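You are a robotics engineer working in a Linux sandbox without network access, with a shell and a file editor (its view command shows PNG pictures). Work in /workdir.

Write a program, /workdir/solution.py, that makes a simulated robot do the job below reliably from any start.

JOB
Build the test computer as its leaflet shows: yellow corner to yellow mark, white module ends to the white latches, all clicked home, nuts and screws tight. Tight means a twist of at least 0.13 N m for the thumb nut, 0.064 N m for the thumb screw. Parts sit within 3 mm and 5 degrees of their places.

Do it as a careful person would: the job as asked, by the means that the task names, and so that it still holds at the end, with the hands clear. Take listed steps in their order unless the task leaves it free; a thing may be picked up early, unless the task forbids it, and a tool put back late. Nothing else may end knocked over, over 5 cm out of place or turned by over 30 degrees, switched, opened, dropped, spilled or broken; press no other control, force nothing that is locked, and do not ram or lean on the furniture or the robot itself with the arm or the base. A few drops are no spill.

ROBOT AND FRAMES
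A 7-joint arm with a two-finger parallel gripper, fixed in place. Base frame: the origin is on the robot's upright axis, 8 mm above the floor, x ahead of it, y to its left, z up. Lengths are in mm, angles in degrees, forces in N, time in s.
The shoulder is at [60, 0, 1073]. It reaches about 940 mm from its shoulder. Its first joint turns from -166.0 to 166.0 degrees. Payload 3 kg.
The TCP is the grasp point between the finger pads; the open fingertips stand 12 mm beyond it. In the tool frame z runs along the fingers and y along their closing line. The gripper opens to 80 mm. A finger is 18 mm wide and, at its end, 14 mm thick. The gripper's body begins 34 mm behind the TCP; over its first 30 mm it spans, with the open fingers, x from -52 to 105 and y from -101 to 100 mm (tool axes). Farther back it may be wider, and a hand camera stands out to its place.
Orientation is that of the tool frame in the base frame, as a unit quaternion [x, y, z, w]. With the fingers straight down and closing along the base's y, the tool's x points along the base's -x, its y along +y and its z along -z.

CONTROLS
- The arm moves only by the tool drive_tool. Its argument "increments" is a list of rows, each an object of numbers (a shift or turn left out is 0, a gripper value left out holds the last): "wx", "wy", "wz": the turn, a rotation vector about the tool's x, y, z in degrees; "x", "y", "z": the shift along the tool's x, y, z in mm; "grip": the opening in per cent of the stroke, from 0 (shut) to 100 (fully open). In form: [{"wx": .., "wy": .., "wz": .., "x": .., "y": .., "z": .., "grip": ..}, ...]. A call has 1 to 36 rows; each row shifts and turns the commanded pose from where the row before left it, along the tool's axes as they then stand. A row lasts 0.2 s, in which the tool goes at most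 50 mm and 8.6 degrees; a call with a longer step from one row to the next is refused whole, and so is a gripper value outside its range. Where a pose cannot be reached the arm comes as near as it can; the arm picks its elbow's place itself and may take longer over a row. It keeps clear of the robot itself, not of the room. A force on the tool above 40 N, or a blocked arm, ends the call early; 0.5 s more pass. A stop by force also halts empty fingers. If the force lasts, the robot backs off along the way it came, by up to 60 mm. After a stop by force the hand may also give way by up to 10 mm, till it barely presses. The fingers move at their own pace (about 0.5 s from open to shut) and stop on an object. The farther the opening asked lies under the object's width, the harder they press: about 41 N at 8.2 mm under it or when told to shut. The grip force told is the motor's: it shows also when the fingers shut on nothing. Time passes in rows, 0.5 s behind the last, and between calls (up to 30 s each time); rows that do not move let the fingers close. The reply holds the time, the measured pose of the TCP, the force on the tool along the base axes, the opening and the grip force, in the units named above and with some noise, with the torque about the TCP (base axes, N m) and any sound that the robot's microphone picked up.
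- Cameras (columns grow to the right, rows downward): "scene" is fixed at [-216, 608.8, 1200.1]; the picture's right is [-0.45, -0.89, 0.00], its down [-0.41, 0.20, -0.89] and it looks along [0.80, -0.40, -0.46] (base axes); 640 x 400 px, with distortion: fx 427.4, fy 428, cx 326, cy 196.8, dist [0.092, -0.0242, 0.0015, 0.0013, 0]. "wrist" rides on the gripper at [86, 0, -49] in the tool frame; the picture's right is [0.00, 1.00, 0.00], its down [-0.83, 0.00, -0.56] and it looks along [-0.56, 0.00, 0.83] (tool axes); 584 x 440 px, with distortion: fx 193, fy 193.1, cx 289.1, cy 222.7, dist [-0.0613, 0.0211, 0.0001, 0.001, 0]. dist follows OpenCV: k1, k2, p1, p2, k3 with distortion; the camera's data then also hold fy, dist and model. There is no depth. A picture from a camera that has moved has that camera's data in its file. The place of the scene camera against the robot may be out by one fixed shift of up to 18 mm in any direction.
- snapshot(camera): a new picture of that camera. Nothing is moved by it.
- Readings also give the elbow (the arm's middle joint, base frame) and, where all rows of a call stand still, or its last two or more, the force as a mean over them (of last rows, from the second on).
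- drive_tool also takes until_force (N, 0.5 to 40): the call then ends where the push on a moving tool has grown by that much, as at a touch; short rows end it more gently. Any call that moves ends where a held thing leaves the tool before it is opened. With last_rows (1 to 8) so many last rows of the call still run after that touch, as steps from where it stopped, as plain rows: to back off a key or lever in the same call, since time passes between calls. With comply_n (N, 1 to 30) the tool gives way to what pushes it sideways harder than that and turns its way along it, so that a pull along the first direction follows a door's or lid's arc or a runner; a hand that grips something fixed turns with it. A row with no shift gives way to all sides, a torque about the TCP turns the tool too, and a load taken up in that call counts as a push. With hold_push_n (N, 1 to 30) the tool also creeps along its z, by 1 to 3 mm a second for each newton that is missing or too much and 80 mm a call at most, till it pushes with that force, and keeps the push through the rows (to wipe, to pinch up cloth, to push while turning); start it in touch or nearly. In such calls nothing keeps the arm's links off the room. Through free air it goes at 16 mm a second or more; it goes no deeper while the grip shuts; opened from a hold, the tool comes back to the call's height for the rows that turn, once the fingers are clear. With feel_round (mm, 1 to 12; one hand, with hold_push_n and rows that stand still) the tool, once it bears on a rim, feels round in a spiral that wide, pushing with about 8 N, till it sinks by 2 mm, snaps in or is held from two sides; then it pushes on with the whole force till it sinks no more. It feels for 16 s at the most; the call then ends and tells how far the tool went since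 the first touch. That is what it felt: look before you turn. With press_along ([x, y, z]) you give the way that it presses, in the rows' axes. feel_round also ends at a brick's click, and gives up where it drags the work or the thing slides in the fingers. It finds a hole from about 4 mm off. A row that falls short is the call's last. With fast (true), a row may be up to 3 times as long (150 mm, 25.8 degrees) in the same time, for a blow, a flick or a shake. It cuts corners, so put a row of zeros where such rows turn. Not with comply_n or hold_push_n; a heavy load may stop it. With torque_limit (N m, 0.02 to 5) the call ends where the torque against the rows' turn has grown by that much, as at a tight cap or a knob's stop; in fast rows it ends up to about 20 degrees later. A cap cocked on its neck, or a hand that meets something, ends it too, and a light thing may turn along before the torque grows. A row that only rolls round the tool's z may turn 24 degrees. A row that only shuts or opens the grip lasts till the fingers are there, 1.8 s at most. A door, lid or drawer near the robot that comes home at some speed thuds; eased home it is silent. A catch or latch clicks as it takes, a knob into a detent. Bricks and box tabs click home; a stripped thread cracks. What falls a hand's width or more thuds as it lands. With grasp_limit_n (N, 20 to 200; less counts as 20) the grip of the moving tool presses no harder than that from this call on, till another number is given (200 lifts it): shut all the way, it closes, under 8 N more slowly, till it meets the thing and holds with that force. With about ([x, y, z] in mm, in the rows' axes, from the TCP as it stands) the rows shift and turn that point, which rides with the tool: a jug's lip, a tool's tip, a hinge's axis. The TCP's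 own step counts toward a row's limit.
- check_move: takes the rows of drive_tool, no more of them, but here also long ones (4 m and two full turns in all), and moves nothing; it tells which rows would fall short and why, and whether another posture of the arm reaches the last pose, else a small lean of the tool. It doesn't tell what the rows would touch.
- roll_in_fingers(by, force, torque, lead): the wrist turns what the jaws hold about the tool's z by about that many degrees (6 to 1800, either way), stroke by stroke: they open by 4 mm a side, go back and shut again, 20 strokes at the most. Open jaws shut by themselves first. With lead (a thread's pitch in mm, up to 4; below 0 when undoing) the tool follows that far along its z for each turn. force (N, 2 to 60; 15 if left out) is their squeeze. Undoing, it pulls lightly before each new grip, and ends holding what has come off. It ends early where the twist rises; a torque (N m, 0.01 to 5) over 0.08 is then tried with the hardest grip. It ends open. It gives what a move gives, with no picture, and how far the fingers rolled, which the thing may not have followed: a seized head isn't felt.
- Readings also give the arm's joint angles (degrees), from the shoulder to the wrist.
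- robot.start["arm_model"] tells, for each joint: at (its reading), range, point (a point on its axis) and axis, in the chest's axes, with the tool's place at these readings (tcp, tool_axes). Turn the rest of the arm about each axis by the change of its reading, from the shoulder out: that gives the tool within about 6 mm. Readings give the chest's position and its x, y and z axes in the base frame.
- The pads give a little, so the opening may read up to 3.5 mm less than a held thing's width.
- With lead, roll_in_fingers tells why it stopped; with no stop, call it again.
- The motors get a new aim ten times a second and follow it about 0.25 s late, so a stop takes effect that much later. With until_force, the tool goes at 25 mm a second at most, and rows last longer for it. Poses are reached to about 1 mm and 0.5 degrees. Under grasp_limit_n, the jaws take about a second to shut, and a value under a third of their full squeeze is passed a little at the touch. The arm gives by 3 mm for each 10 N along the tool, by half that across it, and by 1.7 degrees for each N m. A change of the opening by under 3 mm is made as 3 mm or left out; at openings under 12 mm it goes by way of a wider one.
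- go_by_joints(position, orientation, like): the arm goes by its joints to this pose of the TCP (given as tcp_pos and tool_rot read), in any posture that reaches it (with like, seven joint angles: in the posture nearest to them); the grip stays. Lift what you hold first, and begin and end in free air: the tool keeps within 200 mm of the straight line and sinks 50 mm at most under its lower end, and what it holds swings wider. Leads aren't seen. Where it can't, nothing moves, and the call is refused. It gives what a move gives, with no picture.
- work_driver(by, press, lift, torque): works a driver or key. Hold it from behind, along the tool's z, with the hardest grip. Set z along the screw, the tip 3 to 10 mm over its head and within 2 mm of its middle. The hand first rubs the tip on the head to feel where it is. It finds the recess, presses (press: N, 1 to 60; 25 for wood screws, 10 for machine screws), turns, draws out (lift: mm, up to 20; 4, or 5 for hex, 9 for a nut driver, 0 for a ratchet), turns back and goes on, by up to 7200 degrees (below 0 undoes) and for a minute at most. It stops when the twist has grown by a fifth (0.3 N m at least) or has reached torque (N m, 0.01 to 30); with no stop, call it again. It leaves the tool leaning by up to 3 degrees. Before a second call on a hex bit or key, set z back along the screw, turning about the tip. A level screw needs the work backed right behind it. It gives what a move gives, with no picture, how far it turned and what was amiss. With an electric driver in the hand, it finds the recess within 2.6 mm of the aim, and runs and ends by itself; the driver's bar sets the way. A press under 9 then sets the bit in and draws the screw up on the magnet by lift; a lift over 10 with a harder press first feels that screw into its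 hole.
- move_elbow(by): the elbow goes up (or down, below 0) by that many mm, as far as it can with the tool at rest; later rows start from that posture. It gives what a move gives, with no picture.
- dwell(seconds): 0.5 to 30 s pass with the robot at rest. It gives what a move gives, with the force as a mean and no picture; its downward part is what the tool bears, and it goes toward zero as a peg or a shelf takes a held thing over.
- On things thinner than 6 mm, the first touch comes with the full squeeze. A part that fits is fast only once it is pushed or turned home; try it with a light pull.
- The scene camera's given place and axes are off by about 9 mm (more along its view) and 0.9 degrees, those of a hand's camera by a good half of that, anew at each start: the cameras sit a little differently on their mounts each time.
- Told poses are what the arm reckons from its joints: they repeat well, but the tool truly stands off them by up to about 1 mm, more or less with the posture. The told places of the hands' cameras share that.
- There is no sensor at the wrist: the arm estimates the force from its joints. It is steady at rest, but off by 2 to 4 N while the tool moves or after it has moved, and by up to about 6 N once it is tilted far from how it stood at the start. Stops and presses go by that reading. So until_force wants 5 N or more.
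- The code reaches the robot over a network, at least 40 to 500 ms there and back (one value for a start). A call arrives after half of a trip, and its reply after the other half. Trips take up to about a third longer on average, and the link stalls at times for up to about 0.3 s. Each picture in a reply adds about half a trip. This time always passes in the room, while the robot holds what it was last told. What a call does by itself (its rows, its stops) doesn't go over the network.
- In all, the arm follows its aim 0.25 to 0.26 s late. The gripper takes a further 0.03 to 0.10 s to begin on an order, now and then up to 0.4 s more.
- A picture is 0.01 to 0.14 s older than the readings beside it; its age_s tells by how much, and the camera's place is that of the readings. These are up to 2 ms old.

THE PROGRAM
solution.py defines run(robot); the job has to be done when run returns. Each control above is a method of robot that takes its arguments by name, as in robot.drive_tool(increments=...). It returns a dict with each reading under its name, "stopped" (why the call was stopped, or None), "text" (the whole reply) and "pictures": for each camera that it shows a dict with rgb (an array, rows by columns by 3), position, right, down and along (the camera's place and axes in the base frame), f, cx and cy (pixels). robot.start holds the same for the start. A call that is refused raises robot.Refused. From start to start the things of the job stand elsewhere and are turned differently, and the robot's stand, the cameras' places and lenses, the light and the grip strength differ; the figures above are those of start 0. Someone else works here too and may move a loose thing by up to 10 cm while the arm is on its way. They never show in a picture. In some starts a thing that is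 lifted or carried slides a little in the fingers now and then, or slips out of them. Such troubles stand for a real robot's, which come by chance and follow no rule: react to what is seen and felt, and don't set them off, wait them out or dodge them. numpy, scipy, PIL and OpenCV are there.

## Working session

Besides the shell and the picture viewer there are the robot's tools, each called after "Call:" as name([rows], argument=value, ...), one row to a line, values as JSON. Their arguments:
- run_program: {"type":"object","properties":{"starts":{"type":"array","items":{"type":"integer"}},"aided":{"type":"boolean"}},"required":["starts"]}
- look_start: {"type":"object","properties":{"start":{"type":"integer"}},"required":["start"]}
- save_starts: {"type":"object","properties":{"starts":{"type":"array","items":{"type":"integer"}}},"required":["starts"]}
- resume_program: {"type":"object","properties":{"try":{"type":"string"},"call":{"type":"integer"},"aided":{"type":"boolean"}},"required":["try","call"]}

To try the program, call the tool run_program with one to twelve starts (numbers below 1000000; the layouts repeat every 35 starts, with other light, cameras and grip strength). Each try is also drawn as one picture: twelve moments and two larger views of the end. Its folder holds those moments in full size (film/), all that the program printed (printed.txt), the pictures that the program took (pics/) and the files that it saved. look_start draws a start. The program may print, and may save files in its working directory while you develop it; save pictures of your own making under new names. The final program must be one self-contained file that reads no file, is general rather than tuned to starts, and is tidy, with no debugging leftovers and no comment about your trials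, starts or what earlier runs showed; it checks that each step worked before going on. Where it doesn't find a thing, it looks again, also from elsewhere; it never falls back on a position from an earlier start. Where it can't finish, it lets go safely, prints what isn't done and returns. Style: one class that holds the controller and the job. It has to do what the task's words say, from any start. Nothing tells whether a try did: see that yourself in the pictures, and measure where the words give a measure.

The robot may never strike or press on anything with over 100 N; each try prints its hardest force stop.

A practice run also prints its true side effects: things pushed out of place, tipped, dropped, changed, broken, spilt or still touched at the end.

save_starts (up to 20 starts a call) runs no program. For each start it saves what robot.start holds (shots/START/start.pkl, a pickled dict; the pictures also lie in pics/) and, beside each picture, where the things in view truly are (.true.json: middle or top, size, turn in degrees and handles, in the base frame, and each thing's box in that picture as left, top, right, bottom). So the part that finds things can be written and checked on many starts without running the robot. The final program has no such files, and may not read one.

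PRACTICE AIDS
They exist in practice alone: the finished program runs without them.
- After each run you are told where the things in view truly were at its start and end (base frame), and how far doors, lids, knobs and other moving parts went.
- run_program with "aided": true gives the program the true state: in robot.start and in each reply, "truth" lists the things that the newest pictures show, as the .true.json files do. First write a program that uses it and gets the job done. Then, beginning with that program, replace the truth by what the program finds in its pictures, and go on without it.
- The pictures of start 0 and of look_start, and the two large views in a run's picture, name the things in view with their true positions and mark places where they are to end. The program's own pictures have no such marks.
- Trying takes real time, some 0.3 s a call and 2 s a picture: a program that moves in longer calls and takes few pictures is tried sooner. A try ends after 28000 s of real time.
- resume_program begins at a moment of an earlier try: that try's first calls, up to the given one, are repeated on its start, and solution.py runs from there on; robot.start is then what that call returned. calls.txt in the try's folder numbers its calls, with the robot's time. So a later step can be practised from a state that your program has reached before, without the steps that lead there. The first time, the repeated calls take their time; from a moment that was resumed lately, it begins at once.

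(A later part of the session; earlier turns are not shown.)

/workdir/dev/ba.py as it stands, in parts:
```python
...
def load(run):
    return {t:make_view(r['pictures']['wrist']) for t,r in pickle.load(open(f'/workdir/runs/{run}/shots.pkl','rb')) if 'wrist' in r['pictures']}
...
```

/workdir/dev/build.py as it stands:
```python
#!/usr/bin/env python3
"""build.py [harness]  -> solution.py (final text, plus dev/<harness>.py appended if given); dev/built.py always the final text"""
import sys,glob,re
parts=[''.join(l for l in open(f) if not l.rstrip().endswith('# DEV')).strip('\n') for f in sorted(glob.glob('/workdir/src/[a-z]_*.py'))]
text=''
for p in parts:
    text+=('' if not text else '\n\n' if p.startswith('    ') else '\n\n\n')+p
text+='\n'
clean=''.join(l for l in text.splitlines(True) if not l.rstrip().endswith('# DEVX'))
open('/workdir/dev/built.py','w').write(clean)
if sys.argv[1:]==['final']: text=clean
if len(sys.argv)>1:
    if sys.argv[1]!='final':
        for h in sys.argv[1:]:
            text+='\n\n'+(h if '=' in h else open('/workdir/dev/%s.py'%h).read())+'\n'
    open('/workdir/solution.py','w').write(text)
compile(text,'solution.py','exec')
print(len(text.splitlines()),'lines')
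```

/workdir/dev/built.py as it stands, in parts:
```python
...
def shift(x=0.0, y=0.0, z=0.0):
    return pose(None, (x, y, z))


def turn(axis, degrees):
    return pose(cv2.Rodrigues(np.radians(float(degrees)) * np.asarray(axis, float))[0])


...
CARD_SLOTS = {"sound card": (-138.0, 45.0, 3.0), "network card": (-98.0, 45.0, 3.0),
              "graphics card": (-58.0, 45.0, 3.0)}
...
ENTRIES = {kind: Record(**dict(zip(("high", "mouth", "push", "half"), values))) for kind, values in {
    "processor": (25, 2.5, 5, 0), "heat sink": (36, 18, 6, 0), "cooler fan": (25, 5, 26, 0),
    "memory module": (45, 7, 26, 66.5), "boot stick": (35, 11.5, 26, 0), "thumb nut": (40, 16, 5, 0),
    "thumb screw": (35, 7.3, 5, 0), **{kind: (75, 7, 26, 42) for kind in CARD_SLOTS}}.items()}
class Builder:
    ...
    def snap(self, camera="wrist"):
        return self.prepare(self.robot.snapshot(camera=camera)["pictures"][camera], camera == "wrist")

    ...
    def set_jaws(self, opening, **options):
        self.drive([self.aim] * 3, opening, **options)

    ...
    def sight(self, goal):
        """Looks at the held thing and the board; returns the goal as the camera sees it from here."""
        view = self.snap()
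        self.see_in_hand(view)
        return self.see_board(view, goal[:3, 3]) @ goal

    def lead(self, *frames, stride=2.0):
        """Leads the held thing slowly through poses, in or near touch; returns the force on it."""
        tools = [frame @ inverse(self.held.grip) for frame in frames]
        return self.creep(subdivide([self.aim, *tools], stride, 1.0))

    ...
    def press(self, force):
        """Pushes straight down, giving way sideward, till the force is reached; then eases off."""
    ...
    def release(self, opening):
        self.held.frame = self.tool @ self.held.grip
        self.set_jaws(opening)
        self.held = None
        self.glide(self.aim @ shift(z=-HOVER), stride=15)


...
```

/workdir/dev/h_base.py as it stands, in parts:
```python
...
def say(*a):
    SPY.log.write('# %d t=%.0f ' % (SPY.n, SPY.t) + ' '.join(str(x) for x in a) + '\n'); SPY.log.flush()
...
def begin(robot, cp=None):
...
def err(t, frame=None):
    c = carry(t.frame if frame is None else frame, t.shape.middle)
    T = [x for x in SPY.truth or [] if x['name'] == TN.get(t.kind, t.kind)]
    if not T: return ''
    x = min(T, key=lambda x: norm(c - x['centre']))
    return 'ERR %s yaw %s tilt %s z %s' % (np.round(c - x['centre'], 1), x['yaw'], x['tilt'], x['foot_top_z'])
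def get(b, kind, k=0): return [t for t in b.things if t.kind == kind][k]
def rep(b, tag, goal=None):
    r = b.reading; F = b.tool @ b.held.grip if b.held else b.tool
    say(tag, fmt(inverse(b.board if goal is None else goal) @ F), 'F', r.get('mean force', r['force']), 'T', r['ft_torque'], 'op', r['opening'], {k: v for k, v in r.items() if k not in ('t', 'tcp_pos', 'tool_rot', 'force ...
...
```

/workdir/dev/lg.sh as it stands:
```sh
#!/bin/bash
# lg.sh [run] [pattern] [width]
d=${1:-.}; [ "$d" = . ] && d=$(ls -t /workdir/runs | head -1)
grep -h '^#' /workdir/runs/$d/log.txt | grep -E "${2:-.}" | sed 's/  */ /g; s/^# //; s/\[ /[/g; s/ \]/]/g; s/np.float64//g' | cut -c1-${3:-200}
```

```bash
cd /workdir; ls runs | tail -8; dev/lg.sh 015_start8 . 220 | sed -n '1,200p' | grep -n -E "PLAN|FAIL|END|CHECK|end in|end back|level|in hand|board" | tail -50
```

```text
012_start22
012_start8
012_start9
013_start22
013_start8
014_start8
015_start22
015_start8
33:149 t=178 in hand heat sink 0.48 [-0.1 0. -0.2] ypr [-0. -0.2 0.] ERR [-0.5 0.1 -0.1] yaw -127.0 tilt 0 z [796.0, 837.0]
34:152 t=182 in hand heat sink 0.51 [0. 0. -0.] ypr [0. 0.1 0.] ERR [-0.1 -0.3 -0.1] yaw 146.0 tilt 0 z [801.0, 843.0]
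35:152 t=182 board 0.32 [0.07 0.19 -0.04]
36:154 t=184 CHECKPOINT over heat sink
37:155 t=184 in hand heat sink 0.48 [-0. 0. -0.1] ypr [-0. -0.3 0.] ERR [-0.3 -0.3 -0.2] yaw 146.0 tilt 0 z [789.0, 830.0]
38:155 t=184 board 0.33 [-0.1 0.24 -0.05]
48:167 t=202 CHECKPOINT heat sink
49:168 t=202 END heat sink ERR [-0.4 0.3 -0.2] yaw 146.0 tilt 0 z [765.0, 806.0] board z 756.8
51:177 t=210 FAIL memory module no grip on the memory module is in reach
53:186 t=219 PLAN memory module 0 21 [0. 0. 42.2] ypr [-90. 0. 180.] -> [-29. -5. 3.] ypr [0. 0. 0.] 0.0
56:195 t=230 in hand memory module 0.39 [-0.1 0. -0.1] ypr [-0. 0. -0.] ERR [-0.1 -0.3 0.2] yaw -31.0 tilt 1 z [801.0, 840.0]
57:198 t=233 in hand memory module 0.32 [-0.1 0. 0.] ypr [0. -0.2 -0.] ERR [0.4 -0.3 -0.3] yaw -34.0 tilt 2 z [804.0, 843.0]
58:198 t=233 board 0.41 [-0.03 0.17 0.21]
59:200 t=236 CHECKPOINT over memory module
60:201 t=236 in hand memory module 0.31 [-0. 0. 0.] ypr [0. -0.1 -0.] ERR [0.7 -0.6 -0.2] yaw -34.0 tilt 2 z [773.0, 812.0]
61:201 t=236 board 0.39 [-0.16 0.09 0.15]
62:202 t=238 end in [0.2 1.5 7.9] ypr [0.1 -0.2 2.1] F [0.12, -1.4, 1.9] T [0.18, -0.02, 0.02] op 5.5 {}
63:203 t=240 end back [0.2 0.4 7.3] ypr [0.1 -0.2 2.5] F [1.16, 1.99, 2.39] T [0.29, -0.14, 0.01] op 5.5 {}
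64:204 t=242 level [-0. -0.1 5.6] ypr [-0. 0. -0.1] F [-1.06, -1.37, 6.87] T [0.1, -0.02, 0.08] op 5.5 {}
65:205 t=242 in hand memory module 0.43 [-0. 0. 0.1] ypr [0. -0. -0.] ERR [0.1 -0.3 -0.4] yaw -34.0 tilt 0 z [766.0, 804.0]
71:213 t=253 CHECKPOINT memory module
72:214 t=253 END memory module ERR [0.2 -0.3 -0.2] yaw -34.0 tilt 0 z [760.0, 798.0] board z 756.8
74:223 t=261 PLAN sound card 0 23 [0. 0. 55.] ypr [-90. 0. 180.] -> [-138. 45. 3.] ypr [0. 0. 0.] 0.0
77:232 t=271 in hand sound card 0.48 [0.1 -0. -0.] ypr [-0. 0.1 0.] ERR [-0. -0.3 0.1] yaw -30.0 tilt 3 z [801.0, 871.0]
78:235 t=274 in hand sound card 0.46 [0.2 -0. -0.1] ypr [-0. -0.1 0.] ERR [-0.8 -0.9 -0.3] yaw -34.0 tilt 0 z [835.0, 905.0]
79:235 t=274 board 0.39 [-0.06 -0.18 -0.05]
80:237 t=277 CHECKPOINT over sound card
81:238 t=277 in hand sound card 0.44 [0.1 -0. -0.] ypr [-0. 0.1 0.] ERR [-0.9 -0.9 0.2] yaw -34.0 tilt 0 z [772.0, 842.0]
82:238 t=277 board 0.38 [0.18 0.18 0.07]
83:239 t=279 end in [0.1 2. 6.6] ypr [0.1 0.1 3.4] F [-0.3, -0.45, -1.18] T [0.1, 0.02, 0.06] op 1.4 {}
84:240 t=281 end back [-0.2 -0.4 6.3] ypr [0.1 0.1 3.6] F [0.51, 1.5, -0.13] T [0.11, -0.11, 0.04] op 1.4 {}
85:241 t=284 level [-0.3 -0.8 6.6] ypr [0.3 -0. 0.2] F [-3.54, -4.72, 9.53] T [0.17, -0.24, -0.08] op 1.4 {}
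86:242 t=284 in hand sound card 0.41 [0.1 -0. -0.] ypr [0. 0. 0.] ERR [-0.3 -0.6 0.2] yaw -34.0 tilt 1 z [766.0, 836.0]
87:244 t=288 end in [0.1 3.1 6.7] ypr [0.2 0.1 3.3] F [-0.72, -0.68, -1.34] T [0.19, 0.02, 0.05] op 1.4 {}
88:245 t=290 end back [-0.5 0. 6.9] ypr [0.2 0.1 3.3] F [0.76, -0.06, -1.4] T [0.05, -0.01, 0.1] op 1.4 {}
89:246 t=292 level [-0.2 1.1 6.9] ypr [0.1 0.2 0.5] F [-4.97, -6.7, 9.37] T [0.34, -0.22, 0.02] op 1.4 {}
90:247 t=292 in hand sound card 0.41 [0.1 -0. -0.1] ypr [-0. -0.2 0.] ERR [-0.4 -1.4 -0.2] yaw -34.0 tilt 1 z [765.0, 838.0]
91:249 t=297 end in [-0.5 -0.1 6.7] ypr [0.1 0.1 3.1] F [-1.33, -0.66, -1.64] T [0.03, -0.15, 0.02] op 1.4 {}
92:250 t=298 end back [-0. -1.1 6.6] ypr [0.1 0.2 3.5] F [-0.32, 2.6, -2.44] T [0.19, -0.18, 0.01] op 1.4 {}
93:251 t=301 level [-0.2 -1.1 6.3] ypr [-0.2 0.1 0.4] F [-1.94, -2.49, 7.98] T [0.09, -0.13, 0.02] op 1.4 {}
94:252 t=301 in hand sound card 0.4 [-0. 0. 0.] ypr [0. -0.1 -0.] ERR [-0.1 -0.8 -0.] yaw -35.0 tilt 1 z [765.0, 837.0]
95:254 t=305 end in [0.7 1.5 7.2] ypr [-0.2 0.3 3.3] F [-2.39, 1.48, 0.36] T [0.07, 0.13, 0.05] op 1.4 {}
96:255 t=307 end back [0.9 -0.7 6.9] ypr [-0.1 0.3 3.4] F [-0.77, 1.14, 0.54] T [0.15, 0.18, 0.05] op 1.4 {}
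97:256 t=309 level [0.4 -0.7 7.2] ypr [-0.1 0.1 -0.1] F [-6.65, -3.6, 9.22] T [0.14, -0.09, -0.03] op 1.4 {}
98:257 t=309 in hand sound card 0.31 [-0.1 0. -0.1] ypr [-0. -0.2 -0.] ERR [-0.5 -0.7 0.5] yaw -34.0 tilt 1 z [766.0, 836.0]
99:259 t=314 end in [-0.9 1.5 6.6] ypr [-0.1 -0.2 3.4] F [0.43, -0.46, -0.22] T [-0.03, -0.12, 0.14] op 1.4 {}
100:260 t=315 end back [-1.1 -0.2 7.4] ypr [-0.1 -0.1 3.6] F [1.74, -0.9, -2.0] T [0.16, -0.22, 0.08] op 1.4 {}
101:261 t=318 level [-1.2 -0.7 6.8] ypr [-0.1 -0.5 0.3] F [-1.71, -6.29, 9.29] T [0.12, -0.34, 0.06] op 1.4 {}
102:262 t=318 in hand sound card 0.31 [0.1 -0. 0.1] ypr [-0. 0. 0.] ERR [-1. -1. 0.3] yaw -34.0 tilt 1 z [766.0, 837.0]
103:263 t=320 FAIL sound card the sound card did not go into its slot
```

```bash
cd /workdir; python3 -c "
import json
t=json.load(open('shots/8/pics/000_scene.true.json'))
for x in (t if isinstance(t,list) else t.get('things',t)): print(x)
" | cut -c1-330
```

```text
{'name': 'processor', 'centre': [505.0, 161.0, 751.0], 'size': [38.0, 38.0, 4.0], 'yaw': -7.0, 'tilt': 0, 'foot_top_z': [748.0, 753.0], 'box': [286, 275, 318, 294]}
{'name': 'heat sink', 'centre': [819.0, 277.0, 756.0], 'size': [80.0, 124.0, 41.0], 'yaw': -7.0, 'tilt': 0, 'foot_top_z': [735.0, 776.0], 'box': [479, 276, 549, 337]}
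{'name': 'thumb nut', 'centre': [595.0, 54.0, 744.0], 'size': [18.0, 18.0, 30.0], 'yaw': -156.0, 'tilt': 90, 'foot_top_z': [735.0, 753.0], 'box': [302, 338, 324, 351]}
{'name': 'thumb nut', 'centre': [427.0, 190.0, 744.0], 'size': [18.0, 18.0, 30.0], 'yaw': -8.0, 'tilt': 90, 'foot_top_z': [735.0, 753.0], 'box': [266, 258, 283, 272]}
{'name': 'cooler fan', 'centre': [695.0, 153.0, 743.0], 'size': [60.0, 50.0, 16.0], 'yaw': -17.0, 'tilt': 0, 'foot_top_z': [735.0, 751.0], 'box': [379, 308, 433, 351]}
{'name': 'long memory module', 'centre': [591.0, 276.0, 760.0], 'size': [6.0, 133.0, 38.0], 'yaw': -31.0, 'tilt': 0, 'foot_top_z': [741.0, 779.0], 'box': [345, 240, 411, 277]}
{'name': 'long memory module', 'centre': [613.0, 263.0, 760.0], 'size': [6.0, 133.0, 38.0], 'yaw': -31.0, 'tilt': 0, 'foot_top_z': [741.0, 779.0], 'box': [353, 247, 421, 285]}
{'name': 'long memory module', 'centre': [635.0, 249.0, 760.0], 'size': [6.0, 133.0, 38.0], 'yaw': -31.0, 'tilt': 0, 'foot_top_z': [741.0, 779.0], 'box': [361, 254, 430, 293]}
{'name': 'long memory module', 'centre': [657.0, 236.0, 760.0], 'size': [6.0, 133.0, 38.0], 'yaw': -31.0, 'tilt': 0, 'foot_top_z': [741.0, 779.0], 'box': [369, 261, 440, 302]}
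{'name': 'graphics card', 'centre': [271.0, 678.0, 776.0], 'size': [22.0, 168.0, 69.0], 'yaw': -30.0, 'tilt': 0, 'foot_top_z': [741.0, 810.0], 'box': [307, 129, 365, 164]}
{'name': 'network card', 'centre': [237.0, 710.0, 776.0], 'size': [18.0, 147.0, 69.0], 'yaw': -30.0, 'tilt': 3, 'foot_top_z': [741.0, 811.0], 'box': [307, 124, 355, 153]}
{'name': 'sound card', 'centre': [196.0, 728.0, 776.0], 'size': [18.0, 157.0, 69.0], 'yaw': -30.0, 'tilt': 3, 'foot_top_z': [741.0, 811.0], 'box': [295, 120, 347, 152]}
{'name': 'thumb screw', 'centre': [38.0, 556.0, 742.0], 'size': [14.0, 14.0, 25.0], 'yaw': -159.0, 'tilt': 90, 'foot_top_z': [735.0, 749.0], 'box': [233, 156, 243, 161]}
{'name': 'thumb screw', 'centre': [93.0, 590.0, 742.0], 'size': [14.0, 14.0, 25.0], 'yaw': -67.0, 'tilt': 90, 'foot_top_z': [735.0, 749.0], 'box': [260, 154, 265, 160]}
{'name': 'thumb screw', 'centre': [256.0, 537.0, 742.0], 'size': [14.0, 14.0, 25.0], 'yaw': 179.0, 'tilt': 90, 'foot_top_z': [735.0, 749.0], 'box': [298, 175, 307, 179]}
{'name': 'boot stick', 'centre': [622.0, 99.0, 763.0], 'size': [18.0, 9.0, 45.0], 'yaw': -34.0, 'tilt': 0, 'foot_top_z': [740.0, 785.0], 'box': [340, 307, 350, 333]}
```

```bash
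cd /workdir; cat > dev/h_x2.py <<'EOF'
def run(robot):
    b = begin(robot, '015_start8/cp_237'); t = b.held; seat = b.board @ shift(*CARD_SLOTS[t.kind]); entry = ENTRIES[t.kind]
    goal = b.sight(seat); b.dbg = goal
    def tipped(across, along, height, rise):
        return (goal @ shift(across, along - entry.half, entry.mouth + height) @ turn(X, np.degrees(rise / entry.half / 2)) @ shift(y=entry.half))
    b.lead(tipped(0, 2, 2, 6), tipped(0, 2, -2, 6)); rep(b, 'in', goal)
    for h in (-3, -4, -5):
        b.lead(tipped(0, 2, h, 6)); rep(b, 'h %d' % h, goal)
    b.snap(); say(err(t, b.tool @ t.grip))
    b.lead(tipped(0, 2, -2.5, 6))
    for y in (1, 0, -1, -2, -3, -4):
        b.lead(tipped(0, y, -2.5, 6)); rep(b, 'y %d' % y, goal)
    b.snap(); say(err(t, b.tool @ t.grip))
    b.lead(tipped(0, 0, -2.5, 6), tipped(0, 0, 3, 6))
    def tip2(along, height, rise):
        return (goal @ shift(0, along + entry.half, entry.mouth + height) @ turn(X, -np.degrees(rise / entry.half / 2)) @ shift(y=-entry.half))
    b.lead(tip2(-3, 3, 3), tip2(-3, 0, 3))
    for h in (-1, -2, -3):
        b.lead(tip2(-3, h, 3)); rep(b, 'h2 %d' % h, goal)
    b.snap(); say(err(t, b.tool @ t.grip))
    for y in (-2, -1, 0, 1, 2, 3, 4):
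        b.lead(tip2(y, -2, 3)); rep(b, 'y2 %d' % y, goal)
    b.snap(); say(err(t, b.tool @ t.grip)); b.snap('scene')
EOF
python3 dev/build.py h_base h_x2
```

```text
1693 lines
```

Call:
resume_program(try="015_start8", call=237, aided=true)

```text
start 8: the program ran to its end; ended at 309 s after 29 calls; force stops 0; side effects: pc sound is still touched; picture: runs/016_start8/film.png
truly, at the start (base frame, mm): processor middle [505.0, 161.0, 751.0], turned -7.0 degrees; heat sink middle [819.0, 277.0, 756.0], turned -7.0 degrees; thumb nut middle [595.0, 54.0, 744.0], turned -156.0 degrees; thumb nut middle [427.0, 190.0, 744.0], turned -8.0 degrees; cooler fan middle [695.0, 153.0, 743.0], turned -17.0 degrees; long memory module middle [591.0, 276.0, 760.0], turned -31.0 degrees; long memory module middle [613.0, 263.0, 760.0], turned -31.0 degrees; long memory module middle [635.0, 249.0, 760.0], turned -31.0 degrees; long memory module middle [657.0, 236.0, 760.0], turned -31.0 degrees; graphics card middle [271.0, 678.0, 776.0], turned -30.0 degrees; network card middle [237.0, 710.0, 776.0], turned -30.0 degrees; sound card middle [196.0, 728.0, 776.0], turned -30.0 degrees; thumb screw middle [38.0, 556.0, 742.0], turned -159.0 degrees; thumb screw middle [93.0, 590.0, 742.0], turned -67.0 degrees; thumb screw middle [256.0, 537.0, 742.0], turned 179.0 degrees; boot stick middle [622.0, 99.0, 763.0], turned -34.0 degrees
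truly, at the end (base frame, mm): heat sink middle [449.0, 361.0, 786.0], turned 146.0 degrees; thumb nut middle [595.0, 54.0, 744.0], turned -156.0 degrees; thumb nut middle [427.0, 190.0, 744.0], turned -8.0 degrees; cooler fan middle [695.0, 153.0, 743.0], turned -17.0 degrees; long memory module middle [591.0, 276.0, 760.0], turned -31.0 degrees; long memory module middle [613.0, 263.0, 760.0], turned -31.0 degrees; long memory module middle [379.0, 409.0, 779.0], turned -34.0 degrees; long memory module middle [658.0, 236.0, 760.0], turned -31.0 degrees; graphics card middle [271.0, 678.0, 776.0], turned -30.0 degrees; network card middle [237.0, 710.0, 776.0], turned -30.0 degrees; sound card middle [330.0, 530.0, 800.0], turned -34.0 degrees; thumb screw middle [38.0, 556.0, 742.0], turned -159.0 degrees; thumb screw middle [93.0, 590.0, 742.0], turned -67.0 degrees; thumb screw middle [256.0, 537.0, 742.0], turned 179.0 degrees; boot stick middle [622.0, 99.0, 763.0], turned -34.0 degrees; mainboard test frame middle [411.0, 404.0, 782.0], turned -34.0 degrees
```

```bash
cd /workdir; dev/lg.sh
```

```text
238 t=0 in hand sound card 0.46 [0.1 -0. -0.1] ypr [-0. 0. 0.] ERR [-0.9 -1. 0.3] yaw -34.0 tilt 0 z [772.0, 842.0]
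238 t=0 board 0.38 [0.16 0.11 0.12]
239 t=280 in [-0.4 2. 7.7] ypr [0.1 -0. 4.] F [-0.34, -1.2, -0.93] T [0.13, -0.11, 0.07] op 1.4 {}
240 t=281 h -3 [-0.5 1.9 6.5] ypr [0.1 -0. 4.] F [-0.11, -0.98, -0.94] T [0.16, 0.03, 0.07] op 1.4 {}
241 t=282 h -4 [-0.6 1.8 6.6] ypr [0.1 -0. 4.] F [-0.14, -0.91, -0.85] T [0.15, 0.03, 0.08] op 1.4 {}
242 t=283 h -5 [-0.5 1.9 5.] ypr [0.1 -0. 4.] F [-1.75, 0.21, -0.43] T [0.06, -0.21, 0.06] op 1.4 {}
243 t=283 ERR [-0.2 -1.1 0.8] yaw -34.0 tilt 4 z [760.0, 841.0]
245 t=286 y 1 [0.3 0.5 7.8] ypr [0.1 -0. 4.] F [-1.08, 0.87, -0.18] T [-0.02, 0.0, -0.02] op 1.4 {}
246 t=287 y 0 [-0.2 -0.4 7.3] ypr [0.1 -0. 4.] F [-0.02, 1.12, -0.18] T [-0.01, 0.01, 0.04] op 1.4 {}
247 t=288 y -1 [-0.4 -0.3 7.3] ypr [0.1 -0. 4.] F [0.22, 0.95, -0.45] T [-0.02, 0.03, 0.03] op 1.4 {}
248 t=289 y -2 [-0.1 -0.6 7.4] ypr [0.1 0. 4.3] F [0.77, 3.18, -0.16] T [0.16, -0.01, 0.03] op 1.4 {}
249 t=290 y -3 [0. -2.3 7.7] ypr [0.1 -0.1 4.3] F [0.1, 2.72, -0.54] T [0.16, -0.18, -0.01] op 1.4 {}
250 t=292 y -4 [0. -2.4 7.7] ypr [0.1 -0. 4.4] F [0.57, 4.45, -1.32] T [0.22, -0.18, -0.02] op 1.4 {}
251 t=292 ERR [-0.4 -1.1 0.7] yaw -34.0 tilt 5 z [763.0, 844.0]
254 t=298 h2 -1 [-0. -2.7 8.1] ypr [0.1 0.2 -1.9] F [-0.44, -0.44, 0.46] T [0.08, 0.01, -0.02] op 1.4 {}
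255 t=299 h2 -2 [0. -2.7 7.8] ypr [0.1 0.1 -1.9] F [-0.39, -0.77, 1.97] T [0.05, 0.02, -0.02] op 1.4 {}
256 t=300 h2 -3 [0. -2.8 7.] ypr [0.1 0.1 -1.9] F [-0.39, -1.24, 3.44] T [0.08, 0.0, 0.03] op 1.4 {}
257 t=300 ERR [-0.4 -0.3 0.7] yaw -34.0 tilt 2 z [764.0, 837.0]
258 t=301 y2 -2 [0. -2.8 6.9] ypr [0.1 0.2 -2.1] F [-1.89, -2.16, 3.57] T [-0.02, 0.09, 0.01] op 1.4 {}
259 t=303 y2 -1 [-0.1 -2.8 6.9] ypr [0.1 0. -2.3] F [-1.42, -3.53, 1.88] T [-0.08, 0.07, 0.02] op 1.4 {}
260 t=304 y2 0 [-0. -1.9 6.7] ypr [0.1 0.1 -2.4] F [-2.65, -4.77, 2.3] T [-0.14, 0.19, 0.0] op 1.4 {}
261 t=305 y2 1 [-0. -1.9 6.7] ypr [0.1 0.1 -2.4] F [-3.37, -5.97, 2.97] T [-0.05, 0.13, 0.01] op 1.4 {}
262 t=306 y2 2 [-0. -1.9 6.7] ypr [0.1 0.1 -2.4] F [-5.58, -7.98, 3.77] T [-0.04, 0.12, 0.0] op 1.4 {}
263 t=307 y2 3 [-0. -1.9 6.7] ypr [0.1 0.1 -2.4] F [-7.21, -12.34, 5.12] T [0.01, 0.09, 0.01] op 1.4 {}
264 t=308 y2 4 [-0. -1.9 6.7] ypr [0.1 0.1 -2.4] F [-9.4, -14.41, 6.0] T [0.05, 0.06, 0.0] op 1.4 {}
265 t=308 ERR [-0.7 -1.3 0.2] yaw -34.0 tilt 2 z [762.0, 837.0]
```

```bash
cd /workdir; cat > dev/h_x2.py <<'EOF'
def run(robot):
    b = begin(robot, '015_start8/cp_237'); t = b.held; seat = b.board @ shift(*CARD_SLOTS[t.kind]); entry = ENTRIES[t.kind]
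    goal = b.sight(seat); b.dbg = goal
    def tipped(across, along, height, rise):
        return (goal @ shift(across, along - entry.half, entry.mouth + height) @ turn(X, np.degrees(rise / entry.half / 2)) @ shift(y=entry.half))
    b.lead(tipped(0, 1.5, 2, 4), tipped(0, 1.5, -2, 4)); rep(b, 'in', goal)
    b.lead(tipped(0, -0.8, -2, 4), stride=1); rep(b, 'back', goal)
    for r in (3, 2, 1, 0):
        b.lead(tipped(0, -0.8, -2.5, r)); rep(b, 'rise %d' % r, goal)
    b.snap(); say(err(t, b.tool @ t.grip))
    for h in (-3.5, -4.5):
        b.lead(tipped(0, -0.8, h, 0)); rep(b, 'h %.1f' % h, goal)
    b.snap(); say(err(t, b.tool @ t.grip))
    b.press(33)
    b.snap(); say(err(t, b.tool @ t.grip)); rep(b, 'eased', goal)
    b.release(14); b.set_jaws(80); b.snap(); say(err(t, goal))
EOF
python3 dev/build.py h_base h_x2
```

```text
1686 lines
```

Call:
resume_program(try="015_start8", call=237, aided=true)

```text
start 8: the program ran to its end; ended at 303 s after 23 calls; force stops 0; side effects: none; picture: runs/017_start8/film.png
truly, at the start (base frame, mm): processor middle [505.0, 161.0, 751.0], turned -7.0 degrees; heat sink middle [819.0, 277.0, 756.0], turned -7.0 degrees; thumb nut middle [595.0, 54.0, 744.0], turned -156.0 degrees; thumb nut middle [427.0, 190.0, 744.0], turned -8.0 degrees; cooler fan middle [695.0, 153.0, 743.0], turned -17.0 degrees; long memory module middle [591.0, 276.0, 760.0], turned -31.0 degrees; long memory module middle [613.0, 263.0, 760.0], turned -31.0 degrees; long memory module middle [635.0, 249.0, 760.0], turned -31.0 degrees; long memory module middle [657.0, 236.0, 760.0], turned -31.0 degrees; graphics card middle [271.0, 678.0, 776.0], turned -30.0 degrees; network card middle [237.0, 710.0, 776.0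], turned -30.0 degrees; sound card middle [196.0, 728.0, 776.0], turned -30.0 degrees; thumb screw middle [38.0, 556.0, 742.0], turned -159.0 degrees; thumb screw middle [93.0, 590.0, 742.0], turned -67.0 degrees; thumb screw middle [256.0, 537.0, 742.0], turned 179.0 degrees; boot stick middle [622.0, 99.0, 763.0], turned -34.0 degrees
truly, at the end (base frame, mm): heat sink middle [449.0, 361.0, 786.0], turned 146.0 degrees; thumb nut middle [595.0, 54.0, 744.0], turned -156.0 degrees; thumb nut middle [427.0, 190.0, 744.0], turned -8.0 degrees; cooler fan middle [695.0, 153.0, 743.0], turned -17.0 degrees; long memory module middle [591.0, 276.0, 760.0], turned -31.0 degrees; long memory module middle [613.0, 263.0, 760.0], turned -31.0 degrees; long memory module middle [379.0, 409.0, 779.0], turned -34.0 degrees; long memory module middle [658.0, 236.0, 760.0], turned -31.0 degrees; graphics card middle [271.0, 678.0, 776.0], turned -30.0 degrees; network card middle [237.0, 710.0, 776.0], turned -30.0 degrees; sound card middle [328.0, 528.0, 800.0], turned -34.0 degrees; thumb screw middle [38.0, 556.0, 742.0], turned -159.0 degrees; thumb screw middle [93.0, 590.0, 742.0], turned -67.0 degrees; thumb screw middle [256.0, 537.0, 742.0], turned 179.0 degrees; boot stick middle [622.0, 99.0, 763.0], turned -34.0 degrees; mainboard test frame middle [411.0, 404.0, 782.0], turned -34.0 degrees
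```

```bash
cd /workdir; dev/lg.sh
```

```text
238 t=0 in hand sound card 0.44 [0.1 -0. -0.1] ypr [-0. 0. 0.] ERR [-1. -1. 0.3] yaw -34.0 tilt 0 z [772.0, 842.0]
238 t=0 board 0.39 [0.06 0.06 0.17]
239 t=279 in [-0. 1.2 7.3] ypr [0.2 0. 2.6] F [-0.27, -1.37, -1.08] T [0.28, 0.0, 0.04] op 1.4 {}
240 t=281 back [-0.4 -0.7 7.] ypr [0.2 0.1 2.6] F [0.56, 0.13, -1.01] T [0.29, 0.0, 0.08] op 1.4 {}
241 t=282 rise 3 [-0.2 -0.7 6.9] ypr [0.2 -0.1 2.1] F [-0.16, 1.31, 2.72] T [0.16, -0.07, 0.08] op 1.4 {}
242 t=283 rise 2 [-0.1 -0.3 6.8] ypr [0.2 -0.2 1.4] F [0.15, 0.9, 2.15] T [0.08, -0.04, -0.04] op 1.4 {}
243 t=284 rise 1 [-0.2 -0.2 6.3] ypr [0.2 -0. 1.] F [-1.03, -1.01, 3.6] T [0.22, -0.13, -0.02] op 1.4 {}
244 t=285 rise 0 [-0. -0.4 6.7] ypr [0.3 -0. 0.2] F [-0.1, -0.51, 4.81] T [0.29, -0.08, -0.02] op 1.4 {}
245 t=285 ERR [-0. -0.4 0.3] yaw -34.0 tilt 0 z [766.0, 836.0]
246 t=287 h -3.5 [-0.1 -0.5 6.7] ypr [0.2 -0. 0.2] F [-1.21, -2.47, 7.19] T [0.27, -0.09, -0.03] op 1.4 {}
247 t=288 h -4.5 [-0.1 -0.5 6.7] ypr [0.2 -0. 0.2] F [-1.63, -3.29, 9.43] T [0.25, -0.08, -0.02] op 1.4 {}
248 t=288 ERR [-0.1 -0.4 0.3] yaw -34.0 tilt 0 z [766.0, 836.0]
249 t=289 press [-0.1 -0.6 6.5] ypr [0.3 0.1 0.4] F [-3.89, -5.12, 17.75] T [0.32, -0.09, -0.03] op 1.4 {}
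250 t=291 press [-0.3 -1.2 5.4] ypr [0.2 0.1 0.8] F [-3.32, -5.53, 23.38] T [0.28, -0.21, 0.0] op 1.4 {}
251 t=292 press [-0.5 -3. 3.5] ypr [0.2 0.1 0.7] F [-5.2, -9.31, 27.26] T [0.3, -0.32, -0.02] op 1.4 {}
252 t=294 press [-0.4 -3.1 3.5] ypr [0.2 0.1 0.7] F [-2.09, -4.03, 29.99] T [0.18, -0.22, -0.01] op 1.4 {}
253 t=295 press [-0.3 -3. 3.4] ypr [0.2 0.1 0.7] F [-0.41, -0.73, 31.01] T [0.12, -0.17, -0.03] op 1.4 {}
254 t=296 press [-0.3 -3. 3.4] ypr [0.2 0.1 0.7] F [-0.96, -1.46, 33.29] T [0.07, -0.14, -0.03] op 1.4 {}
256 t=298 ERR [-0.9 -1.6 -1.9] yaw -34.0 tilt 4 z [760.0, 839.0]
256 t=298 eased [-0.3 -3.2 3.4] ypr [0.2 -0. 0.5] F [-1.04, -1.66, -0.93] T [0.46, -0.37, -0.01] op 1.4 {}
260 t=302 ERR [1.4 1. -5.5] yaw -34.0 tilt 4 z [760.0, 839.0]
```

```bash
cd /workdir; sed -i 's/-0.8/-3.0/g' dev/h_x2.py; python3 dev/build.py h_base h_x2
```

```text
1686 lines
```

Call:
resume_program(try="015_start8", call=237, aided=true)

```text
start 8: the program ran to its end; ended at 302 s after 22 calls; force stops 0; side effects: none; picture: runs/018_start8/film.png
truly, at the start (base frame, mm): processor middle [505.0, 161.0, 751.0], turned -7.0 degrees; heat sink middle [819.0, 277.0, 756.0], turned -7.0 degrees; thumb nut middle [595.0, 54.0, 744.0], turned -156.0 degrees; thumb nut middle [427.0, 190.0, 744.0], turned -8.0 degrees; cooler fan middle [695.0, 153.0, 743.0], turned -17.0 degrees; long memory module middle [591.0, 276.0, 760.0], turned -31.0 degrees; long memory module middle [613.0, 263.0, 760.0], turned -31.0 degrees; long memory module middle [635.0, 249.0, 760.0], turned -31.0 degrees; long memory module middle [657.0, 236.0, 760.0], turned -31.0 degrees; graphics card middle [271.0, 678.0, 776.0], turned -30.0 degrees; network card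 middle [237.0, 710.0, 776.0], turned -30.0 degrees; sound card middle [196.0, 728.0, 776.0], turned -30.0 degrees; thumb screw middle [38.0, 556.0, 742.0], turned -159.0 degrees; thumb screw middle [93.0, 590.0, 742.0], turned -67.0 degrees; thumb screw middle [256.0, 537.0, 742.0], turned 179.0 degrees; boot stick middle [622.0, 99.0, 763.0], turned -34.0 degrees
truly, at the end (base frame, mm): heat sink middle [449.0, 361.0, 786.0], turned 146.0 degrees; thumb nut middle [595.0, 54.0, 744.0], turned -156.0 degrees; thumb nut middle [427.0, 190.0, 744.0], turned -8.0 degrees; cooler fan middle [695.0, 153.0, 743.0], turned -17.0 degrees; long memory module middle [591.0, 276.0, 760.0], turned -31.0 degrees; long memory module middle [613.0, 263.0, 760.0], turned -31.0 degrees; long memory module middle [379.0, 409.0, 779.0], turned -34.0 degrees; long memory module middle [658.0, 236.0, 760.0], turned -31.0 degrees; graphics card middle [271.0, 678.0, 776.0], turned -30.0 degrees; network card middle [237.0, 710.0, 776.0], turned -30.0 degrees; sound card middle [329.0, 529.0, 795.0], turned -34.0 degrees; thumb screw middle [38.0, 556.0, 742.0], turned -159.0 degrees; thumb screw middle [93.0, 590.0, 742.0], turned -67.0 degrees; thumb screw middle [256.0, 537.0, 742.0], turned 179.0 degrees; boot stick middle [622.0, 99.0, 763.0], turned -34.0 degrees; mainboard test frame middle [411.0, 404.0, 782.0], turned -34.0 degrees
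```

```bash
cd /workdir; dev/lg.sh
```

```text
238 t=0 in hand sound card 0.44 [0.1 -0. -0.1] ypr [-0. 0. 0.] ERR [-1. -1. 0.3] yaw -34.0 tilt 0 z [772.0, 842.0]
238 t=0 board 0.39 [0.06 0.06 0.17]
239 t=279 in [-0. 1.2 7.3] ypr [0.2 0. 2.6] F [-0.27, -1.37, -1.08] T [0.28, 0.0, 0.04] op 1.4 {}
240 t=281 back [-0.3 -1.7 7.4] ypr [0.2 0.1 3.] F [1.0, 1.88, -0.85] T [0.3, -0.02, 0.05] op 1.4 {}
241 t=282 rise 3 [-0.5 -2. 7.4] ypr [0.2 -0.1 2.5] F [1.49, 1.3, 1.02] T [0.3, -0.07, 0.09] op 1.4 {}
242 t=284 rise 2 [-0.3 -2. 6.5] ypr [0.3 -0.1 1.6] F [-0.03, 2.21, 3.48] T [0.06, -0.14, 0.08] op 1.4 {}
243 t=285 rise 1 [-0.4 -2. 6.7] ypr [0.3 -0.1 0.7] F [0.77, 1.27, 4.16] T [0.07, -0.07, -0.02] op 1.4 {}
244 t=286 rise 0 [-0.3 -2.1 6.6] ypr [-0.1 0.1 0.] F [-0.43, 0.24, 4.81] T [0.04, -0.13, 0.0] op 1.4 {}
245 t=286 ERR [0. -0.6 0.1] yaw -34.0 tilt 0 z [766.0, 836.0]
246 t=287 h -3.5 [-0.5 -2.2 6.3] ypr [-0.1 0.1 0.2] F [0.83, 0.14, 6.67] T [0.09, -0.15, 0.03] op 1.4 {}
247 t=288 h -4.5 [-0.3 -2.1 6.] ypr [-0.1 0.1 0.] F [-1.01, -1.65, 8.13] T [0.05, -0.14, 0.03] op 1.4 {}
248 t=288 ERR [0. -0.6 0.5] yaw -34.0 tilt 0 z [765.0, 835.0]
249 t=290 press [-0.3 -2.1 4.] ypr [-0.1 0.2 0.3] F [-0.02, 0.17, 11.3] T [0.08, -0.15, 0.07] op 1.4 {}
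250 t=291 press [-0.5 -1.9 1.2] ypr [-0.1 0.1 0.2] F [-0.22, -1.66, 14.23] T [0.1, -0.07, 0.05] op 1.4 {'heard': 'snap'}
251 t=292 press [-0.6 -1.9 1.] ypr [-0.1 0.2 -0.] F [-0.97, -3.1, 21.3] T [-0.13, 0.07, 0.04] op 1.4 {}
252 t=294 press [-0.5 -1.5 0.7] ypr [0.1 0.2 0.2] F [-2.09, -3.03, 29.76] T [-0.1, -0.02, 0.05] op 1.4 {}
253 t=295 press [-0.4 -1.4 0.7] ypr [0.1 0.2 0.2] F [-2.84, -3.41, 31.89] T [-0.08, -0.04, 0.05] op 1.4 {}
255 t=297 ERR [-0.8 -1.1 0.4] yaw -34.0 tilt 0 z [760.0, 829.0]
255 t=297 eased [-0.5 -1.4 0.7] ypr [-0.1 0.2 0.3] F [-0.3, -0.15, 0.68] T [0.11, -0.14, 0.06] op 1.4 {}
259 t=301 ERR [0.4 0. -0.5] yaw -34.0 tilt 0 z [760.0, 829.0]
```

```bash
cd /workdir; cat dev/t8.py dev/u.py dev/h_stock.py; ls runs; dev/lg.sh 012_start8 close | head -30; du -sh runs; df -h . | tail -1
```

```text
from d import *
import re
from multiprocessing import Pool
TN={'stick in its stand':'boot stick','processor on its stand':'processor'}
def job(r):
    b=builder(r); S=shots(r); T=truths([view(b,s) for s in S[:21]]); out={}; seen=[]; ims=[]
    b0=builder(r,0); b.things=[t for t in b.things if t.kind not in('thumb screw','memory module','module tray','processor','processor stand','boot stick','stick stand')]
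    for l in open(f'/workdir/runs/{r}/log.txt'):
        m=re.match(r'# (\d+) t=\d+ close ([a-z ]+) ([\d.]+) \[(.*?)\]',l)
        if not m or not any(a in m[2] for a in sys.argv[1:]): continue
        n=int(m[1]); k=m[2]; p=carry(b.board,np.array(m[4].split(),float))
        if sum(kk==k and norm(p-q)<20 for kk,q in seen)>=1: continue
        seen.append((k,p)); vs=[view(b,s) for s in S if n-9<s['n']<=n]
        keep=b.things; b.things=[t for t in keep if t.kind!=k]; t=b.add(k); f=b.seek(t,vs,p,within=70); b.things=keep
        if f.frame is None: out.setdefault(k,[]).append('-'); continue
        c=carry(f.frame,t.shape.middle); e=min([norm((c-x['centre'])[:2]) for x in T if x['name']==TN.get(k,k)] or [0])
        out.setdefault(k,[]).append('%.2f(%.1f)'%(f.merit,e) if e<20 else 'F%.2f'%f.merit)
        if e<20 or f.merit>0.4: ims+=[draw(v,t.shape,f.frame,110,10) for v in vs[:2]]
    print(r,out,flush=True); return ims
sheet(sum(Pool(2).map(job,['012_start%d'%k for k in (8,11,22,2,9,0)],1),[]),14)
import pickle, cv2, numpy as np
np.set_printoptions(suppress=True,precision=3,linewidth=170)
def sheet(ims, cols, path='/workdir/v/a.png', labels=None):
    h=max(i.shape[0] for i in ims); w=max(i.shape[1] for i in ims)
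    rows=(len(ims)+cols-1)//cols
    out=np.zeros((rows*h,cols*w,3),np.uint8)
    for k,i in enumerate(ims):
        if i.ndim==2: i=np.dstack([i]*3)
        y,x=k//cols*h,k%cols*w
        out[y:y+i.shape[0],x:x+i.shape[1]]=i
        if labels: cv2.putText(out,str(labels[k]),(x+3,y+13),0,0.45,(255,255,0),1,cv2.LINE_AA)
    cv2.imwrite(path,out[:,:,::-1])
def zoom(im,cx,cy,w,h,s):
    M=np.array([[s,0,-(cx-w/2)*s],[0,s,-(cy-h/2)*s]],float)
    return cv2.warpAffine(im,M,(int(w*s),int(h*s)),flags=cv2.INTER_CUBIC)
def grid_ortho(v,F,xr,yr,res,step=10,gain=1.0,lines=True):
    from a_geom import project,carry
    xs=np.arange(xr[0],xr[1],res); ys=np.arange(yr[1],yr[0],-res)
    P=np.stack(list(np.meshgrid(xs,ys))+[np.zeros((len(ys),len(xs)))],-1)
    o=cv2.remap(v.rgb,project(v,carry(F,P)).astype(np.float32),None,cv2.INTER_CUBIC)
    o=(255*(o/255.)**(1/gain)).astype(np.uint8); g=o.copy()
    for x in np.arange(np.ceil(xr[0]/step)*step,xr[1],step):
        c=int(round((x-xr[0])/res)); cv2.line(g,(c,0),(c,o.shape[0] if lines else 8),(255,255,0),1)
    for y in np.arange(np.ceil(yr[0]/step)*step,yr[1],step):
        c=int(round((yr[1]-y)/res)); cv2.line(g,(0,c),(o.shape[1] if lines else 8,c),(255,255,0),1)
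    o=cv2.addWeighted(o,0.72,g,0.28,0)
    for x in np.arange(np.ceil(xr[0]/step)*step,xr[1],step):
        cv2.putText(o,'%d'%x,(int((x-xr[0])/res)-8,o.shape[0]-4),0,0.33,(255,255,0),1,cv2.LINE_AA)
    for y in np.arange(np.ceil(yr[0]/step)*step,yr[1],step):
        cv2.putText(o,'%d'%y,(1,int((yr[1]-y)/res)+3),0,0.33,(255,255,0),1,cv2.LINE_AA)
    return o
def run(robot):
    b = begin(robot)
    b.find_board(); checkpoint(b, 'board')
    b.views += b.survey(); t0=time.time(); b.take_stock(b.views); say('stock', time.time()-t0, time.process_time(), [(t.kind, round(float(t.merit),2)) for t in b.things[3:]])
    checkpoint(b, 'survey')
    for t in b.things[4:]:
        try:
            old = t.frame; n0 = SPY.n; b.examine(t); say('EX', t.kind, n0, round(t.merit,2), None if old is None else np.round(apart(old, t.frame),1), err(t))
        except RuntimeError as e: say('EX', t.kind, 'FAILED', e)
    b.unpack(); b.glide(b.aim)
    checkpoint(b, 'stock')
003_start2
004_start2
005_start2
006_start4
007_start4
008_start4
009_start1
009_start2
010_start0
010_start10
010_start11
010_start12
010_start13
010_start3
010_start4
010_start5
010_start6
010_start7
010_start8
010_start9
011_start11
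011_start15
011_start2
011_start22
011_start8
011_start9
012_start0
012_start11
012_start2
012_start22
012_start8
012_start9
013_start22
013_start8
014_start8
015_start22
015_start8
016_start8
017_start8
018_start8
69 t=81 close modules in their tray 0.94 [259.4 6.7 -22.] ypr [3.2 0. 0.]
78 t=88 close stick in its stand 1.35 [346.5 -124.4 -21.7] ypr [0.5 0. 0.]
87 t=94 close cooler fan 1.17 [376. -38.3 -21.6] ypr [17.2 0. 0.]
96 t=104 close screw stand 1.41 [-290. -80.3 -21.3] ypr [0.1 0. 0.]
105 t=111 close graphics card 0.91 [-267.6 140.8 -15.] ypr [4.6 0.2 -0.5]
114 t=119 close card rack 0.92 [-311.7 138.7 -21.6] ypr [4.7 0. 0.]
123 t=125 close sound card 0.78 [-356.3 133.6 -15.1] ypr [4.6 -3.6 -0.4]
132 t=133 close network card 0.64 [-311.8 136.3 -14.1] ypr [4.5 -3.4 -1.1]
141 t=145 close processor on its stand 1.72 [213.9 -138.7 -21.4] ypr [27.2 0. 0.]
150 t=156 close heat sink 2.33 [408.5 133.9 -21.5] ypr [-153.1 -0. -0.]
159 t=166 close thumb nut 1.14 [147.5 -151.7 -13.1] ypr [161.6 90. -44.9]
168 t=174 close thumb nut 1.22 [341. -188.6 -13.] ypr [144.1 90. 86.1]
177 t=188 close thumb screw 0.39 [-401.8 -85.7 -14.6] ypr [149.2 90. 95.7]
195 t=209 close thumb screw 0.42 [-401.8 -85.5 -14.4] ypr [148. 90. 94.8]
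204 t=226 close thumb screw 0.38 [-401.5 -85.5 -14.7] ypr [145.3 90. 90.9]
213 t=238 close thumb screw 0.11 [524.9 -95.3 -14.6] ypr [150.2 90. 162.2]
222 t=249 close thumb screw 0.1 [492.3 -195. -13.9] ypr [155.9 90. 159.2]
267 t=294 close thumb screw 0.39 [-401. -85.7 -14.8] ypr [151.1 90. 95.5]
276 t=308 close thumb screw 0.45 [252.9 249.8 -14.2] ypr [156.8 90. 133.3]
285 t=322 close thumb screw 0.09 [428.9 -193.8 -14.6] ypr [160.4 90. -61.3]
294 t=332 close thumb screw 0.07 [515.2 7.4 -14.5] ypr [159.2 90. 167.8]
303 t=351 close thumb screw 0.36 [-356.1 -22.8 -15.] ypr [153.6 90. 4.]
321 t=376 close thumb screw 0.33 [-357. -24.4 -15.5] ypr [148.5 90. 1.3]
330 t=391 close thumb screw 0.6 [-357.3 -24.2 -14.3] ypr [159.3 90. 14.5]
339 t=408 close thumb screw 0.3 [-356.4 -22.4 -14.4] ypr [149.5 90. -0.3]
348 t=426 close thumb screw 0.5 [505.2 104.8 -15.] ypr [153.6 90. 8.5]
357 t=436 close thumb screw 0.08 [525.7 -92.8 -14.9] ypr [150. 90. 176.9]
402 t=485 close thumb screw 0.35 [-356.6 -23.1 -16.1] ypr [152.3 90. 1.2]
411 t=496 close thumb screw 0.6 [-357.3 -24.2 -14.3] ypr [150.1 90. 5.]
420 t=512 close thumb screw 0.34 [-357.1 -25. -14.3] ypr [150.1 90. 6.9]
1.7G	runs
/dev/vda        252G  3.2G   78G   4% /
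```

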